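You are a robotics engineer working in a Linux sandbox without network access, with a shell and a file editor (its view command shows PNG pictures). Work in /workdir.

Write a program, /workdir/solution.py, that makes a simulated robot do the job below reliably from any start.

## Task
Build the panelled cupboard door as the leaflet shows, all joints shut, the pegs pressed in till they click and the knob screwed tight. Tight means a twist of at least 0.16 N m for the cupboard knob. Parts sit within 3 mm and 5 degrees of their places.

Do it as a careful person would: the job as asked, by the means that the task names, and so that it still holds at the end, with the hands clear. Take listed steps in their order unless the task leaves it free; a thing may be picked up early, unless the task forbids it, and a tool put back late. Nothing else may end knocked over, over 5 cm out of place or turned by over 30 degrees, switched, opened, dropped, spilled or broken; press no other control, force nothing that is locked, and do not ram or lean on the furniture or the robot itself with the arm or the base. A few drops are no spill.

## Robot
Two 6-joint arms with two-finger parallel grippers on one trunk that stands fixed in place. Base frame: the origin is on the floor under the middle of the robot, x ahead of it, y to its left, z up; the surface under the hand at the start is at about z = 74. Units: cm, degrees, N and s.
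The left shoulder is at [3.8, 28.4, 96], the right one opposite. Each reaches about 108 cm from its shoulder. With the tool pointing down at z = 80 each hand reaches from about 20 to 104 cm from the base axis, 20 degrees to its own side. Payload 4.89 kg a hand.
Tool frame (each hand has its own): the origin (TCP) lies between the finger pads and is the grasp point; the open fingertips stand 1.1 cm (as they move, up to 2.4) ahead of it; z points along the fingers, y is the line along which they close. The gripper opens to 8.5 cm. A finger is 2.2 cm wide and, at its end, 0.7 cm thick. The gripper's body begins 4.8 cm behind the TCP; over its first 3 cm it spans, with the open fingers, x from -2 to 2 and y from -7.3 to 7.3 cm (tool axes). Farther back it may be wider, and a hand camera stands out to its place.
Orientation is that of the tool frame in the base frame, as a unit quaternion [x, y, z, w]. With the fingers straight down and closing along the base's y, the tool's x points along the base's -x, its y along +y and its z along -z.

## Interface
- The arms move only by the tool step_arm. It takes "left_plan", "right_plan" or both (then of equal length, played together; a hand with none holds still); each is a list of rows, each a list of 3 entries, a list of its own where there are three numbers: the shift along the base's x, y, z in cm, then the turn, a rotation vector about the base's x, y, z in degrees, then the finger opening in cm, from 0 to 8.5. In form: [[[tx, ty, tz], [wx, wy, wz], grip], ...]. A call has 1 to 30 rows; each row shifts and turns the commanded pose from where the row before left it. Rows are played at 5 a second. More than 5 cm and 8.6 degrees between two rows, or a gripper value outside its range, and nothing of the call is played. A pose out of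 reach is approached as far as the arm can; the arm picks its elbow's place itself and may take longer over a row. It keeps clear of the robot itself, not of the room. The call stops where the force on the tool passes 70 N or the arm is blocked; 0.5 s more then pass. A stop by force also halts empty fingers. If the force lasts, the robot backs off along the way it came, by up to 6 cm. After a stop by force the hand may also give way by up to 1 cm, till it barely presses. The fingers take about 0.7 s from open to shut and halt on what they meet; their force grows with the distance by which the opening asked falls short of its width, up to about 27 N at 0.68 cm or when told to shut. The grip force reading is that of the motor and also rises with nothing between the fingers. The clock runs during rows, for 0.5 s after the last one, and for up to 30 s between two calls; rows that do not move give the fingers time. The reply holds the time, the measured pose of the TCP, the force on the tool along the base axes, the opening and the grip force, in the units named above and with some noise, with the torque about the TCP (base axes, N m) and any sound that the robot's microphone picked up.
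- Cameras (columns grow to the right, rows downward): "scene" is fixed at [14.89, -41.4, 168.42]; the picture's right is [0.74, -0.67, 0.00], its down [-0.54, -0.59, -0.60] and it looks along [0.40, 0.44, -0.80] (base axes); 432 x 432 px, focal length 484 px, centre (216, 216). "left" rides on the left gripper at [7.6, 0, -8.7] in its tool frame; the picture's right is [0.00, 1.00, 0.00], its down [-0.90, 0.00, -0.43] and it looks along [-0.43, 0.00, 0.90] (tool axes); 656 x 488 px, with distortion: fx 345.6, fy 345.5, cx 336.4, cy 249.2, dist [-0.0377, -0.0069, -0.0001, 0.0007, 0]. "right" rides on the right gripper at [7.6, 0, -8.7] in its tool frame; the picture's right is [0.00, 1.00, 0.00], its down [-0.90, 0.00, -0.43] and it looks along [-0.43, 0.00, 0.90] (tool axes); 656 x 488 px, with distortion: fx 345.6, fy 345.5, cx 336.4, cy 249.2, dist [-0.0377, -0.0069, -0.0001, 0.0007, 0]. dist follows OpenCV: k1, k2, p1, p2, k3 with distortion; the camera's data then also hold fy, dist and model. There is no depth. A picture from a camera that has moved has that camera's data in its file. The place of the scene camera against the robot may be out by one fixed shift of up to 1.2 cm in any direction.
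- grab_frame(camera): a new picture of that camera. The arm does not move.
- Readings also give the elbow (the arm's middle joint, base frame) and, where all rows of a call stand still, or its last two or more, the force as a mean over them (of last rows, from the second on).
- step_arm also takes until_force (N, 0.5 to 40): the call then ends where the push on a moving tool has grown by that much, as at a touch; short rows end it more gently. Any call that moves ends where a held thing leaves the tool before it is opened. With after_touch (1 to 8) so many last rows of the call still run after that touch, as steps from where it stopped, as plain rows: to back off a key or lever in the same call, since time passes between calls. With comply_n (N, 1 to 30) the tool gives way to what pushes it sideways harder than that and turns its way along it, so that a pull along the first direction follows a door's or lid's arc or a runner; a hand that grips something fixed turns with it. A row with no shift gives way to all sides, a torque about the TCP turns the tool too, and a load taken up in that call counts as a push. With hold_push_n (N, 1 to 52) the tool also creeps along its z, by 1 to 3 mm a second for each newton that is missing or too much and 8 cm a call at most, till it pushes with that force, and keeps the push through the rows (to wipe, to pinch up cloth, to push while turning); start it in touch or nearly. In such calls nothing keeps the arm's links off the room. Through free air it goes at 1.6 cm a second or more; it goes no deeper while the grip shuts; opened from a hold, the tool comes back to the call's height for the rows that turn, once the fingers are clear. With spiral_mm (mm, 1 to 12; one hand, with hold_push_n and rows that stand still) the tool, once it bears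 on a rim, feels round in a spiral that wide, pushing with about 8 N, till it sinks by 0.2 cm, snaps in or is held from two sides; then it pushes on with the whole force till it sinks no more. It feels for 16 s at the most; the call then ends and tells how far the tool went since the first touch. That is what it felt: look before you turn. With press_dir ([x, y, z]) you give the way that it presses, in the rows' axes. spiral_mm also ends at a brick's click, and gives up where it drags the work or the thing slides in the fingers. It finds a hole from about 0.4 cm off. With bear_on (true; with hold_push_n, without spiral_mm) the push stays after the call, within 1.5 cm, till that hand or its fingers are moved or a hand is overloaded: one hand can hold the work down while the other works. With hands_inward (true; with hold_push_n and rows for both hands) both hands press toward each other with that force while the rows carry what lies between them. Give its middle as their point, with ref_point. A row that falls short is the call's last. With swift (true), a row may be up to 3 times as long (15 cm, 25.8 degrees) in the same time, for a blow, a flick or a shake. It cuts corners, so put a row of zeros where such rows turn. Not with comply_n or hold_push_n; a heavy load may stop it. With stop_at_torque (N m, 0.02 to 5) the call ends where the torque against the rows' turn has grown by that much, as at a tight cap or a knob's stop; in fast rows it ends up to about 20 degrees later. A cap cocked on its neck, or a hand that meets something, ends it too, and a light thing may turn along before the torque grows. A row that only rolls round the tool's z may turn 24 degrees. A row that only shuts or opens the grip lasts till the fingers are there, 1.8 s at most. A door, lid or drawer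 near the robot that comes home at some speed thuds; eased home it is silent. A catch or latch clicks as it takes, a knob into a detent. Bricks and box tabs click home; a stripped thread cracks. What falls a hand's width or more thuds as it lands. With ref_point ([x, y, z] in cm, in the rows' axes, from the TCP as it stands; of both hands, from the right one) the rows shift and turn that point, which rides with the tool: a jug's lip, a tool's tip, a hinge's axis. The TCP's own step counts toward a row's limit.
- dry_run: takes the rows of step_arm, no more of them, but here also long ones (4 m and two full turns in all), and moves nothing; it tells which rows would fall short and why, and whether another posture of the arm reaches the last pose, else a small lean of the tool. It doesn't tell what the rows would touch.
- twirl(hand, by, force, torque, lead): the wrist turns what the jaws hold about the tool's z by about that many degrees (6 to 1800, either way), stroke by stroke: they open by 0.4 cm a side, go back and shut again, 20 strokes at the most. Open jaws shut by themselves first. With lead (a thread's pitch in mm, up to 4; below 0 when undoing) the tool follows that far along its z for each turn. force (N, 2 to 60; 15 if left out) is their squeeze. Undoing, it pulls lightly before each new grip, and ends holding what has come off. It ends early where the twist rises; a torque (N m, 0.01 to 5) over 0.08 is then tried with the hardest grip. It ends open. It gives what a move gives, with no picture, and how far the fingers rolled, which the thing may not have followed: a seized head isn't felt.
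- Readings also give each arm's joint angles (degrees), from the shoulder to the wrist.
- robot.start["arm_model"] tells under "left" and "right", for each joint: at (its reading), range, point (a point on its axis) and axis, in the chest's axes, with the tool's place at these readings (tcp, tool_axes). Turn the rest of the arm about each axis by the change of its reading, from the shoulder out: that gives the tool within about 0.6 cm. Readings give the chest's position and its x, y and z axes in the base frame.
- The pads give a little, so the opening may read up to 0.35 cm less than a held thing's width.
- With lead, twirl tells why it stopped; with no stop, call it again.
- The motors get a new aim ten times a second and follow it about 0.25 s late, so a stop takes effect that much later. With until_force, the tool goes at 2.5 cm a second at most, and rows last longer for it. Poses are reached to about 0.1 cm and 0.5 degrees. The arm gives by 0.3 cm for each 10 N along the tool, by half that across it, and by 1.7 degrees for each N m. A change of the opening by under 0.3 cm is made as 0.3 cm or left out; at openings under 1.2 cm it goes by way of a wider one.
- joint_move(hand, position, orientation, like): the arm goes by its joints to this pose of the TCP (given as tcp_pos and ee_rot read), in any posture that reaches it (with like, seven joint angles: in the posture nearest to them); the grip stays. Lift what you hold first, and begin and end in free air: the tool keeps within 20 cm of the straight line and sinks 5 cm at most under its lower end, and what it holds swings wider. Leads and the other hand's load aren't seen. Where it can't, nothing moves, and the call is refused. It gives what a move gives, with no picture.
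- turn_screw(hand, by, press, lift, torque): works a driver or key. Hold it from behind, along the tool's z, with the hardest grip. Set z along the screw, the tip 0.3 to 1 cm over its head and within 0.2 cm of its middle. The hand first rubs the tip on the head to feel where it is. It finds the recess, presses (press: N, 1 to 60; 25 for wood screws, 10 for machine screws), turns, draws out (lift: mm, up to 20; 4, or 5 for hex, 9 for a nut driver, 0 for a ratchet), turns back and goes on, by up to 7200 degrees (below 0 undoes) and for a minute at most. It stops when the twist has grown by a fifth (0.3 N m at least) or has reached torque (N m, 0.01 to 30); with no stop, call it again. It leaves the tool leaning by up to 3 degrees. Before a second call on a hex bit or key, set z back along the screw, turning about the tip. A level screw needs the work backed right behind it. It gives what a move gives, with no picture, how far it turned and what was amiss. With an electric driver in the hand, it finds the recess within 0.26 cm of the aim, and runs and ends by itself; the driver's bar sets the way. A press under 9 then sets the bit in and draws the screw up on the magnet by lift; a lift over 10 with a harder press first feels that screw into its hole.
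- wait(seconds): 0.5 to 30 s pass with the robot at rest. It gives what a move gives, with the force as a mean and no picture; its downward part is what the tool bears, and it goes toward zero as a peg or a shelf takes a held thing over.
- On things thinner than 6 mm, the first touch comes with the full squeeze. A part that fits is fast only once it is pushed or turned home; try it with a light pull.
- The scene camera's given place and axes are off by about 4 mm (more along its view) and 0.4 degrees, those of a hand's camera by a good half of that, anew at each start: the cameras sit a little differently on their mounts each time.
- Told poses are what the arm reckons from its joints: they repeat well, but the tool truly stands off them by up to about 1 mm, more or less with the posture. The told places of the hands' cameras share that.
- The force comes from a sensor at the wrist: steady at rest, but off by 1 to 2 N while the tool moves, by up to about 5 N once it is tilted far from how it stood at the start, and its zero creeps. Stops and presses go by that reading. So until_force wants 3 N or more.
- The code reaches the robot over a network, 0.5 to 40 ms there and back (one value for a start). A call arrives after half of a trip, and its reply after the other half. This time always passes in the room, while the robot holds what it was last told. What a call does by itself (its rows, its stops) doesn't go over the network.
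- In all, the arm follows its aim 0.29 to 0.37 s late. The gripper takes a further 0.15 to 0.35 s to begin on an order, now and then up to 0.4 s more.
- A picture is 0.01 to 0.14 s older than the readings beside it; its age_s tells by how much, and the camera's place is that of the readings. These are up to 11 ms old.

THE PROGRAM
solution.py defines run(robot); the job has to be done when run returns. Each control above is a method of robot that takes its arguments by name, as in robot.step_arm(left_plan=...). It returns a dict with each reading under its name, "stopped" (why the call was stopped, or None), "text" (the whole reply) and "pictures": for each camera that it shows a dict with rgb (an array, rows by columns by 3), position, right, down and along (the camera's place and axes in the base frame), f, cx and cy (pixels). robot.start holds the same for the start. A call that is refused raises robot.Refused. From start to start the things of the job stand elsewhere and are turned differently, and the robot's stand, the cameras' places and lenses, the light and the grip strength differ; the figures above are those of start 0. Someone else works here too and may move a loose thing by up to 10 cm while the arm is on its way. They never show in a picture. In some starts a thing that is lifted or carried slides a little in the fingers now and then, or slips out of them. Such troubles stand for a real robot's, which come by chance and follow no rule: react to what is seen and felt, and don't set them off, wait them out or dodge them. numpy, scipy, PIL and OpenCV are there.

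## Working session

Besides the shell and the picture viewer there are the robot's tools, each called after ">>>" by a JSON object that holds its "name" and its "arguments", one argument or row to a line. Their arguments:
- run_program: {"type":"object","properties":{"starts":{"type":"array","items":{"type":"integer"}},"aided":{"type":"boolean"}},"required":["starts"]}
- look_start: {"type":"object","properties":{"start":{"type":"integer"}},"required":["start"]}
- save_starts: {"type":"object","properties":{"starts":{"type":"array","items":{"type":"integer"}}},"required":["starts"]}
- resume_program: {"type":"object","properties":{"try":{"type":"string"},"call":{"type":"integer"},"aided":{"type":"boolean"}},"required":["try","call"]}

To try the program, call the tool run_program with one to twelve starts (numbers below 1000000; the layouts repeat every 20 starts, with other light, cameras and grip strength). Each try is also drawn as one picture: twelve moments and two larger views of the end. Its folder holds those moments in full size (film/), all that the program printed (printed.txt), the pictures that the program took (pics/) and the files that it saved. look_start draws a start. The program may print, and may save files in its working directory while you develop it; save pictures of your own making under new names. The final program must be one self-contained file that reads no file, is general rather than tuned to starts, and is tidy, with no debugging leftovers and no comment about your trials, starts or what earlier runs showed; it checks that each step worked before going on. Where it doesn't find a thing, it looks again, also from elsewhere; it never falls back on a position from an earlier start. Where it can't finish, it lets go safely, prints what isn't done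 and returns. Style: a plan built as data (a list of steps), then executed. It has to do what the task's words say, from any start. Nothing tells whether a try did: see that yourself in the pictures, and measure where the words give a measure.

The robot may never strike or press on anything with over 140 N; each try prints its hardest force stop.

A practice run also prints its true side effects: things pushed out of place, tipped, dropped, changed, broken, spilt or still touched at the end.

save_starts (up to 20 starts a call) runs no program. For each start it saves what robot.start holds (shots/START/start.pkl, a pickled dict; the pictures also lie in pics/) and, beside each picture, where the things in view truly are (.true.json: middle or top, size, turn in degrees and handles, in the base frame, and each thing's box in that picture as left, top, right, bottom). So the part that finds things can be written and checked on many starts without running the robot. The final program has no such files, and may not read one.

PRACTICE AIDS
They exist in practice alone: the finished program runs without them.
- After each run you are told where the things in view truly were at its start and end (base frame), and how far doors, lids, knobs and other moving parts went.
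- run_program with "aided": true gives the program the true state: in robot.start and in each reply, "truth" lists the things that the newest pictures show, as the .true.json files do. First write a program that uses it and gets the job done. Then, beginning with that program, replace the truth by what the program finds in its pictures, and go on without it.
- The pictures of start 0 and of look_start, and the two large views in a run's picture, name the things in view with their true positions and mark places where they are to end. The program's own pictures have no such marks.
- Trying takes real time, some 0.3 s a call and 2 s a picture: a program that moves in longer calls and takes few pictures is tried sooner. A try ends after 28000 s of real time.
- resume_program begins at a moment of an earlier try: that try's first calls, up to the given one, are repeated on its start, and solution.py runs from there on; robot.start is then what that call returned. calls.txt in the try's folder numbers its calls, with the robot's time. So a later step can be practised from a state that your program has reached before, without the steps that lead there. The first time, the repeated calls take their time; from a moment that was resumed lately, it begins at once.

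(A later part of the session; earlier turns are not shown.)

View /workdir/view/a.png

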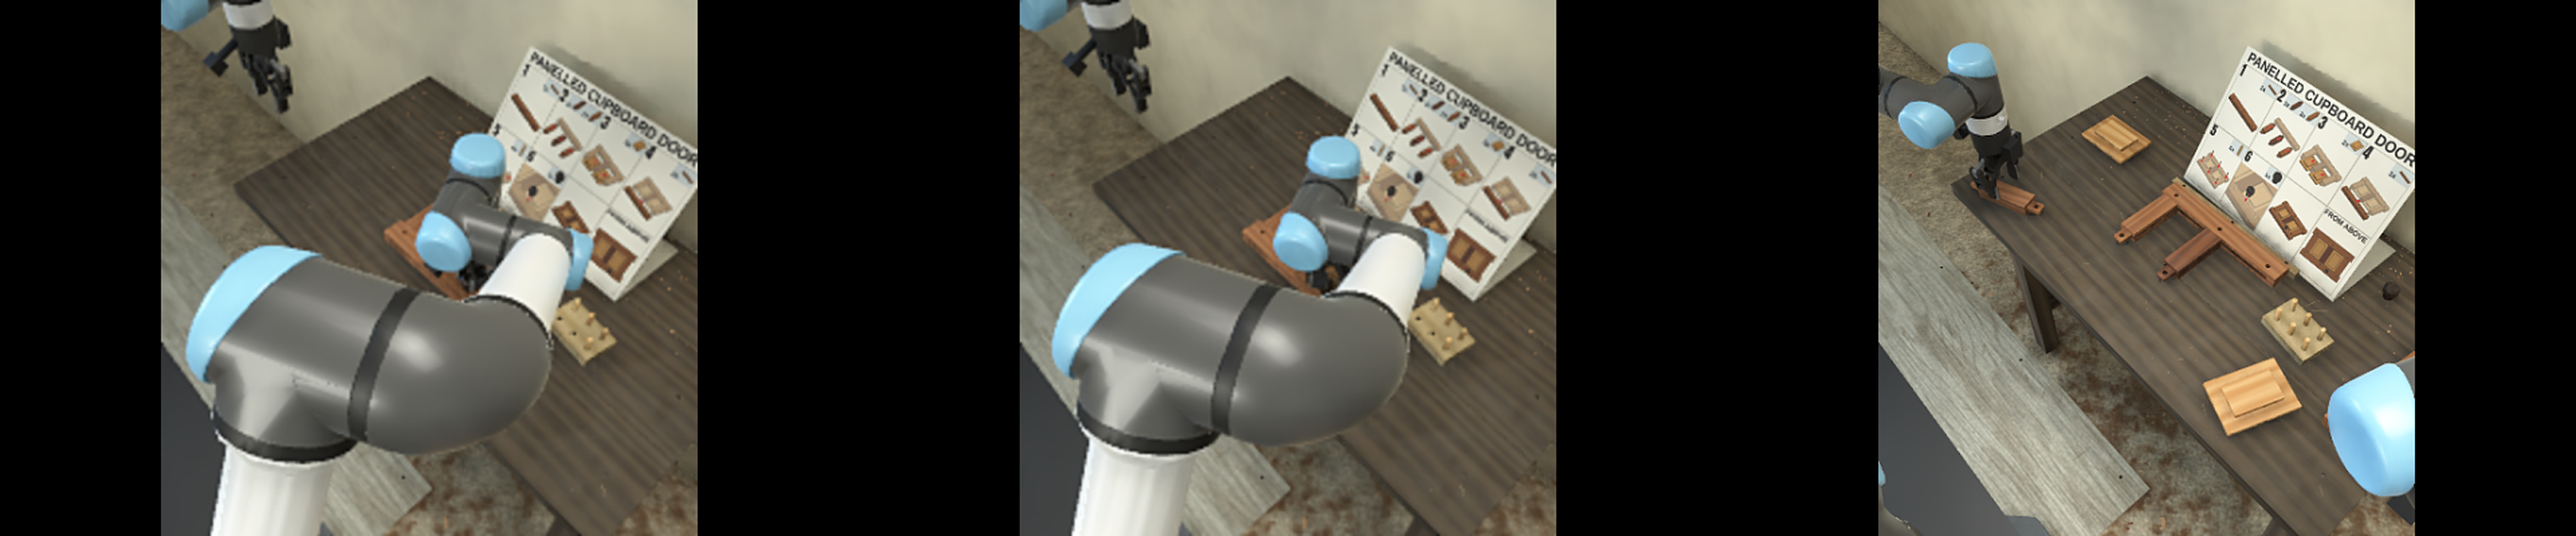

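```bash
cd /workdir && ls && cat src/10_model.py src/20_view.py
```

```text
build.sh
data
dev
pics
runs
shots
solution.py
src
start0
view
"""Builds the panelled cupboard door against the batten on the table.

Units are cm, degrees and N, in the base frame. A flat pose is (x, y, yaw). Every part has its long side
along its own x and its groove, if it has just one, on its own +y side.
"""
import itertools
from dataclasses import dataclass, field

import cv2
import numpy as np
from scipy.optimize import least_squares
from scipy.spatial.transform import Rotation

TABLE = 74.0
THICK = 2.7
SIDE = {'left': 1, 'right': -1}


@dataclass(frozen=True)
class Kind:
    """Concentric boxes (half length, half width, bottom, top), round holes (x, y, z, radius) and the
    colour against the table's (log brightness, log red/green, log green/blue)."""
    boxes: tuple
    holes: tuple = ()
    colour: tuple = (0, 0, 0)

    @property
    def half(self):
        return np.max(self.boxes, 0)[:2]


STILE = Kind(((15.5, 2.2, 0, THICK),), tuple((x, .7, THICK, .46) for x in (-12.5, 0, 12.5)), (.4, .23, .19))
RAIL = Kind(((6, 2, 0, THICK), (8.8, 1.2, .92, 1.78)), tuple((x, 0, 1.78, .515) for x in (-7.5, 7.5)), (.38, .24, .18))
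DARK_RAIL = Kind(RAIL.boxes, RAIL.holes, (.15, .23, .07))
PANEL = Kind(((4.5, 2.75, 0, THICK), (6.7, 4.85, .95, 1.75)), (), (.7, .11, .22))
BLOCK = Kind(((5.4, 3.6, 0, 2),), (), (.6, 0, .12))
BATTEN = Kind(((17, .8, 0, 1.8),), tuple((x, 0, 1.8, .35) for x in (-14, 0, 14)), (.5, 0, .12))
KNOB = Kind(((1.5, 1.5, 0, 3.2),), (), (-.2, -.05, -.1))
STUD = np.array([6.2, -.2, 3.8])


class Trouble(Exception):
    """A step did not work; the text says what was seen or felt."""


# ---------------------------------------------------------------- plane geometry

def wrap(angle, period=360):
    return (angle + period / 2) % period - period / 2


def turn(yaw):
    c, s = np.cos(np.radians(yaw)), np.sin(np.radians(yaw))
    return np.array([[c, -s, 0], [s, c, 0], [0, 0, 1]])


def to_world(pose, points):
    """Points given against a flat pose on the table, in the base frame."""
    return np.asarray(points, float) @ turn(pose[2]).T + (pose[0], pose[1], TABLE)


def to_local(pose, points):
    return (np.asarray(points, float) - (pose[0], pose[1], TABLE)) @ turn(pose[2])


def compose(pose, offset):
    return np.append(to_world(pose, (offset[0], offset[1], 0))[:2], wrap(pose[2] + offset[2]))


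def relative(pose, other):
    return np.append(to_local(pose, (other[0], other[1], 0))[:2], wrap(other[2] - pose[2]))


def corners(xs, ys, zs):
    return np.array(list(itertools.product(xs, ys, zs)), float)


def fingertip(opening):
    """How far the fingertips stand ahead of the TCP."""
    return 2.4 - .956 * (5.69 - np.sqrt(5.715 ** 2 - (opening / 2 - .52) ** 2))


# ---------------------------------------------------------------- pictures

CAMERA_AT = np.array([7.6, 0, -8.7])
CAMERA_AXES = np.array([[0, 1, 0], [-.903, 0, -.43], [-.43, 0, .903]])


class View:
    """A hand camera's picture, with the pixels that the gripper hides marked."""

    def __init__(self, picture, opening, mount):
        self.rgb = picture['rgb'].astype(np.float32)
        self.told = np.array(picture['position']), np.array([picture[k] for k in ('right', 'down', 'along')])
        self.focal = np.array([picture['f'], picture.get('fy', picture['f'])])
        self.centre = np.array([picture['cx'], picture['cy']])
        self.dist = picture.get('dist', (0,) * 5)
        self.set_mount(mount)
        self.open_pixels = self.gripper_mask(opening, mount)
        self.red = cv2.GaussianBlur(self.rgb[..., 0] - .4 * self.rgb[..., 2], (0, 0), .8)
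        self.tint = None

    def set_mount(self, mount):
        """Corrects the told place by a shift and a rotation vector in the camera's own axes."""
        position, axes = self.told
        self.position = position + mount[:3] @ axes
        self.axes = Rotation.from_rotvec(mount[3:], degrees=True).as_matrix().T @ axes

    def lens(self, rays):
        x, y = np.moveaxis(rays[..., :2] / np.maximum(rays[..., 2:], 1e-3), -1, 0)
        k1, k2, p1, p2, k3 = self.dist
        r2 = np.minimum(x * x + y * y, 2)
        scale = 1 + r2 * (k1 + r2 * (k2 + r2 * k3))
        bent = np.stack([x * scale + 2 * p1 * x * y + p2 * (r2 + 2 * x * x),
                         y * scale + 2 * p2 * x * y + p1 * (r2 + 2 * y * y)], -1)
        return np.clip(bent * self.focal + self.centre, -5000, 5000)

    def project(self, points):
        return self.lens((points - self.position) @ self.axes.T)

    def gripper_mask(self, opening, mount):
        mask = np.full(self.rgb.shape[:2], 1, np.uint8)
        half, tip = opening / 2, fingertip(opening)
        finger = corners((-1.3, 1.3), (half - .15, half + 1.4), (tip - 4.5, tip + .2))
        links = np.vstack([corners((-2, 2), (half - .2, half + 2.6), (tip - 3.9,)), corners((-2, 2), (1.2, 8), (-6.2,))])
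        palm = corners((-2, 2), (0, 5), (-7.5, -5.3))
        for body, side in itertools.product((finger, links, palm), (1, -1)):
            rays = (body * (1, side, 1) - CAMERA_AT) @ CAMERA_AXES.T - mount[:3]
            cv2.fillConvexPoly(mask, cv2.convexHull(self.lens(rays).astype(np.int32)), 0)
        mask[:2] = mask[-2:] = mask[:, :2] = mask[:, -2:] = 0
        return mask

    def sample(self, image, points):
        """The image's values at points in the room, and whether the picture shows them."""
        shape, count = points.shape[:-1], points.size // 3
        uv = np.zeros((count // 512 + 1, 512, 2), np.float32)
        uv.reshape(-1, 2)[:count] = self.project(points.reshape(-1, 3))
        values = cv2.remap(image, uv, None, cv2.INTER_LINEAR, borderMode=cv2.BORDER_REPLICATE)
        shown = cv2.remap(self.open_pixels, uv, None, cv2.INTER_NEAREST).ravel()[:count] > 0
        return values.reshape(-1, *image.shape[2:])[:count].reshape(shape + image.shape[2:]), shown.reshape(shape)

    def set_tint(self, bare_points):
        """Expresses the picture's colours against the table's, read at points that are mostly bare table."""
        log = np.log(cv2.GaussianBlur(self.rgb, (0, 0), 1) + 1)
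        tint = np.dstack([log.mean(2), log[..., 0] - log[..., 1], log[..., 1] - log[..., 2]])
        values, shown = self.sample(tint, bare_points)
        self.tint = tint - np.median(values[shown] if shown.sum() > 20 else tint[self.open_pixels > 0], 0)
        clipped = self.rgb[..., 0] > 245
        self.tint[clipped, 1] = np.maximum(self.tint[clipped, 1], self.tint[clipped, 2] / 2)

    def hide(self, points):
        """Marks what lies behind a convex thing as not shown."""
        ahead = points[(points - self.position) @ self.axes[2] > 2]
        if len(ahead) > 2:
            cv2.fillConvexPoly(self.open_pixels, cv2.convexHull(self.project(ahead).astype(np.int32)), 0)
```

```bash
cd /workdir && cat src/30_find.py src/35_fit.py
```

```text
def grid(xs, ys, z):
    x, y = np.meshgrid(xs, ys, indexing='ij')
    return np.dstack([x, y, np.full(x.shape, z)])


class Chart:
    """The views' colours on a level plane, seen from above: the median over the views that show a cell."""

    def __init__(self, views, bounds, height, cell=.4):
        self.cell = cell
        self.points = grid(np.arange(*bounds[0], cell), np.arange(*bounds[1], cell), TABLE + height)
        layers, shown = map(np.array, zip(*(view.sample(view.tint, self.points) for view in views)))
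        layers = np.sort(np.where(shown[..., None], layers, 9), 0)
        count = shown.sum(0)[None, ..., None]
        self.tint = sum(np.take_along_axis(layers, np.maximum(count - k, 0) // 2, 0)[0] for k in (0, 1)) / 2
        self.shown = shown.any(0).astype(np.float32)

    def like(self, colour, spread=(.28, .07, .07)):
        return np.exp(-.5 * (((self.tint - colour) / spread) ** 2).sum(-1)).astype(np.float32) * self.shown

    def match(self, kind, likeness, yaws=range(0, 180, 5), prior=0):
        """The pose at which the kind's outline best encloses alike cells and no more, and its score up to 1."""
        reach = int((np.hypot(*kind.half) + 1.6) / self.cell)
        steps = np.arange(-reach, reach + 1) * self.cell
        best = (-9, None)
        for yaw in yaws:
            distance = outside(kind, grid(steps, steps, 0) @ turn(yaw))
            means = []
            for kernel in (np.clip(.5 - distance / self.cell, 0, 1), (distance > .5) & (distance < 1.6)):
                kernel = (kernel / kernel.sum()).astype(np.float32)
                total, seen = (cv2.filter2D(layer, -1, kernel, borderType=cv2.BORDER_CONSTANT) for layer in (likeness, self.shown))
                means.append(total / np.maximum(seen, .6))
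            score = means[0] - means[1] + prior
            peak = np.unravel_index(score.argmax(), score.shape)
            if score[peak] > best[0]:
                best = (float(score[peak]), np.append(self.points[peak][:2], yaw))
        return best


def outside(kind, local):
    """How far points lie outside the kind's plan; negative inside."""
    x, y = abs(local[..., 0]), abs(local[..., 1])
    if kind is KNOB:
        return np.hypot(x, y) - kind.half[0]
    return np.min([np.maximum(x - box[0], y - box[1]) for box in kind.boxes], 0)


def find_batten(views):
    """The pale bar that runs across the table with the white leaflet right behind it."""
    chart = Chart(views, ((50, 115), (-50, 50)), 1.8, 1 / 3)
    white = ((chart.tint[..., 0] > .4) & (chart.tint[..., 1:].sum(-1) < 0)).astype(np.float32)
    backed = cv2.blur(np.roll(white, -12, 0) - np.roll(white, 6, 0), (100, 3))
    score, pose = chart.match(BATTEN, chart.like(BATTEN.colour, (.35, .07, .08)), range(84, 97, 2), .4 * backed)
    return pose if score > .4 else None


def find_table(views, batten):
    """The table top's bounds, ((front, back), (right, left)), measured outward from the batten."""
    chart = Chart(views, ((batten[0] - 50, batten[0] + 35), (batten[1] - 65, batten[1] + 65)), 0, .5)
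    wooden = chart.tint[..., 1:].sum(-1) > .1
    bare = (chart.like((0, 0, 0), (.3, .04, .05)) - .35) * chart.shown * ~wooden
    x, y = chart.points[:, 0, 0] - batten[0], chart.points[0, :, 1] - batten[1]

    def edge(profile, at, way):
        order = np.flatnonzero(at * way > 0)[::way]
        return at[order[np.cumsum(profile[order]).argmax()]]

    sides = [edge(bare[(x > -30) & (x < 15)].sum(0), y, way) for way in (-1, 1)]
    flanks = (y > sides[0]) & (y < sides[1]) & (abs(y) > 30)
    return np.array([[edge(bare[:, flanks].sum(1), x, way) for way in (-1, 1)], sides]) + batten[:2, None]


def find_leaflet(views, batten):
    """The corners of the wedge that the leaflet fills, from the white strip at its foot behind the batten."""
    chart = Chart(views, ((batten[0] + 3.5, batten[0] + 5.5), (batten[1] - 45, batten[1] + 45)), 2, .5)
    white = ((chart.tint[..., 0] > .4) * chart.shown).mean(0)
    middle = chart.points[0, np.convolve(white, np.ones(84), 'same').argmax(), 1]
    profile = ((1, 0), (3, 2), (20.5, 27), (22, 27), (22, 0))
    return np.array([(batten[0] + x, middle + y, TABLE + z) for x, z in profile for y in (-22, 22)])


def outline(kind):
    """Points on the kind's level edges, and at each the way in which the picture should turn darker."""
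    points, ways = [], []
    for *half, bottom, top in kind.boxes:
        for axis, sign, z in itertools.product((0, 1), (1, -1), (bottom, top)):
            run = half[1 - axis] - .3
            way = np.eye(3)[axis] * sign
            for along in np.linspace(-run, run, int(run * 4) + 2):
                points.append(way * half[axis] + np.eye(3)[1 - axis] * along + (0, 0, z))
                ways.append(way)
    for *centre, radius in kind.holes:
        for way in (turn(angle)[:, 0] for angle in range(0, 360, 20)):
            points.append(centre + way * radius)
            ways.append(-way)
    return np.array(points), np.array(ways)


def covered(points, eye, things):
    """Which points lie in or behind one of the things, given as (kind, pose)."""
    hidden = np.zeros(len(points), bool)
    for kind, pose in things:
        start = to_local(pose, points)
        ray = to_local(pose, eye) - start + 1e-9
        for x, y, bottom, top in kind.boxes:
            cuts = (np.array([(-x, -y, bottom - .01), (x, y, top + .01)])[:, None] - start) / ray
            hidden |= np.maximum(cuts.min(0).max(1), 0) < cuts.max(0).min(1)
    return hidden


class Edges:
    """How sharply one view turns darker across a part's expected edges."""

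    def __init__(self, view, kind, pose, others, span):
        self.view = view
        local, ways = outline(kind)
        points, across = to_world(pose, local), ways @ turn(pose[2]).T
        self.pixel = np.linalg.norm(points.mean(0) - view.position) / view.focal[0]
        self.steps = np.arange(-int(span / self.pixel) * 2 - 8, int(span / self.pixel) * 2 + 9) * self.pixel / 2
        values, shown = view.sample(view.red, points[:, None] + across[:, None] * self.steps[:, None])
        beside = points + across * .15 + np.outer(local[:, 2] > 0, (0, 0, .03))
        keep = shown[:, abs(self.steps) < 3 * self.pixel].all(1) & ~covered(beside, view.position, [(kind, pose), *others])
        drop = -np.gradient(values, axis=1) * 2 / (values + 15)
        self.strength = (np.tanh(np.maximum(drop, 0) / .15) * shown)[keep]
        self.local, self.ways, self.points, self.across = local[keep], ways[keep], points[keep], across[keep]

    def score(self, moves):
        """The summed strength for each small move (dx, dy, dyaw) of the part in its own axes."""
        lever = np.radians(self.local[:, 0] * self.ways[:, 1] - self.local[:, 1] * self.ways[:, 0])
        shift = moves @ np.column_stack([self.ways[:, :2], lever]).T
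        index = np.clip(np.rint((shift - self.steps[0]) * 2 / self.pixel), 0, len(self.steps) - 1).astype(int)
        return self.strength[np.arange(len(self.local)), index].sum(1)

    def lock(self):
        """Notes where in the picture the nearest real edge runs, and how clear it is."""
        near = self.strength * np.exp(-.5 * (self.steps / self.pixel / 2.5) ** 2)
        peak = self.steps[near.argmax(1)]
        mass = (self.strength * (abs(self.steps - peak[:, None]) < 2.1 * self.pixel)) ** 3 + 1e-12
        shift = mass @ self.steps / mass.sum(1)
        self.weight = near.max(1)
        self.found = self.view.project(self.points + self.across * shift[:, None])
        tangent = self.view.project(self.points + np.cross(self.across, (0, 0, .05))) - self.view.project(self.points)
        self.normal = tangent[:, ::-1] * (1, -1) / np.linalg.norm(tangent, axis=1, keepdims=True)

    def misfit(self, pose):
        """In pixels, for each point."""
        return ((self.view.project(to_world(pose, self.local)) - self.found) * self.normal).sum(1)

    def cost(self, pose):
        return np.arctan(self.misfit(pose) / .8) * self.weight


def edges_in(views, kind, pose, others, span):
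    return [e for e in (Edges(view, kind, pose, others, span) for view in views) if len(e.local) > 12]


def fit(kind, pose, views, others=(), span=.8):
    """Refines a pose by the part's edges. Gives it with the share of the shown edge points that agree."""
    edges = edges_in(views, kind, pose, others, 2 * span)
    if not edges:
        return pose, 0
    steps = np.linspace(-span, span, 17)
    moves = corners(steps, steps, np.degrees(steps[::2] / np.hypot(*kind.half)))
    pose = compose(pose, moves[sum(e.score(moves) for e in edges).argmax()])
    for _ in range(3):
        edges = edges_in(views, kind, pose, others, 0)
        if not edges:
            return pose, 0
        for e in edges:
            e.lock()
        start = pose
        pose = least_squares(lambda p: np.concatenate([e.cost(p) for e in edges] + [(p - start) * .5]), start).x
    return pose, np.mean(np.concatenate([(abs(e.misfit(pose)) < 1.5) & (e.weight > .2) for e in edges]))


def calibrate(views, things):
    """The camera's true mount, from views of resting things with the wrist turned all round; None where
    the views do not agree on it."""
    mount, poses = np.zeros(6), np.array([pose for _, pose in things])

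    def cost(values, soft):
        for view in views:
            view.set_mount(values[:6])
        now = values[6:].reshape(-1, 3)
        errors = [e.misfit(now[i]) * e.weight / 3 if soft else e.cost(now[i]) for i, e in edges]
        return np.concatenate(errors + [values[:6] * 3, (now - poses).ravel() * .1])

    for first in (True, False, False):
        edges, agreeing = [], set()
        for (i, (kind, _)), view in itertools.product(enumerate(things), views):
            others = things[:i] + things[i + 1:]
            pose, share = fit(kind, poses[i], [view], others, .9 if first else .2)
            for e in edges_in([view], kind, pose, others, 0):
                if share > .45 and len(e.local) > 60:
                    e.lock()
                    edges.append((i, e))
                    if np.linalg.norm((pose - poses[i])[:2]) < .08:
                        agreeing.add(view)
        values = least_squares(cost, np.append(mount, poses), args=(first,)).x
        cost(values, first)
        mount, poses = values[:6], values[6:].reshape(-1, 3)
    return mount if len(agreeing) >= .7 * len(views) else None


KNOB_PROFILE = np.array([(1.15, 3.2), (1.5, 2.65), (1.35, 1.6), (.9, 0)])


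def knob_scores(views, places):
    """For each place, how evenly a standing knob shows there: a rim darker and a top greyer than the table."""
    ways = np.array([turn(angle)[:, 0] for angle in range(0, 360, 30)])
    total, count = np.zeros((2, len(places), len(ways)))
    for view in views:
        light = np.minimum(view.tint[..., 0], .5)
        warmth = np.minimum(cv2.GaussianBlur(view.tint[..., 1] + view.tint[..., 2], (0, 0), 1.5), .05)
        seen = np.flatnonzero(view.sample(light, places + (0, 0, 2.6))[1])
        for chunk in np.array_split(seen, len(seen) // 9000 + 1):
            rays = places[chunk] - view.position
            slope = rays @ ways.T / (-rays[:, 2:] - 2.6)
            ring = KNOB_PROFILE[(KNOB_PROFILE[:, 0] + slope[..., None] * KNOB_PROFILE[:, 1]).argmax(-1)]
            rim = places[chunk, None] + ways * ring[..., :1] + ring[..., 1:] * (0, 0, 1)
            beyond, shown = view.sample(light, rim + ways * .3)
            darker = beyond - view.sample(light, rim - ways * .15)[0]
            greyer = view.sample(warmth, rim + ways * .7)[0] - view.sample(warmth, places[chunk, None] + ways * .8 + (0, 0, 3))[0]
            total[chunk] += (np.tanh(darker / .15) + np.tanh(greyer / .15)) / 2 * shown
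            count[chunk] += shown
    scores = total / (count + .3)
    return scores.mean(1) - scores.std(1) / 2


def find_knob(views, bounds, things):
    """The best place for the knob within bounds and clear of the things, and its score up to 1."""
    for cell in (.25, .05):
        places = grid(np.arange(*bounds[0], cell), np.arange(*bounds[1], cell), TABLE).reshape(-1, 3)
        for kind, pose in things:
            places = places[outside(kind, to_local(pose, places)) > 1]
        if not len(places):
            return 0, None
        scores = knob_scores(views, places)
        best = places[scores.argmax(), :2]
        bounds = best[:, None] + (-.4, .4)
    return scores.max(), np.append(best, 0)


def groove_side(views, pose, others):
    """Above 0 where an end rail's groove is on its +y side, below 0 where it is on the other."""
    evidence = 0
    for view, side in itertools.product(views, (1, -1)):
        lip, slot = (to_world(pose, corners(np.linspace(-5, 5, 15), (2 * side,), (z,))) for z in (2.25, 1.45))
        outward = turn(pose[2])[:, 1] * side
        facing = (view.position - slot[7]) @ outward / np.linalg.norm(view.position - slot[7]) ** 2 * view.focal[0]
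        (upper, shown), (lower, _) = view.sample(view.tint[..., 0], lip), view.sample(view.tint[..., 0], slot)
        shown &= ~covered(slot + outward * .1, view.position, others)
        if facing > 2 and shown.sum() > 5:
            evidence += side * (np.median((upper - lower)[shown]) - .2) * min(facing - 2, 3)
    return evidence


def brassiness(views, pose):
    """How much yellower a stile is at the stud's place than beside it."""
    levels = []
    for view in views:
        points = to_world(pose, [(STUD[0] + x, STUD[1], THICK + .6) for x in (0, -2, 2)])
        yellow, shown = view.sample(view.tint[..., 2] - view.tint[..., 1], points)
        if shown.all():
            levels.append(yellow[0] - yellow[1:].mean())
    return np.mean(levels or [0])
```

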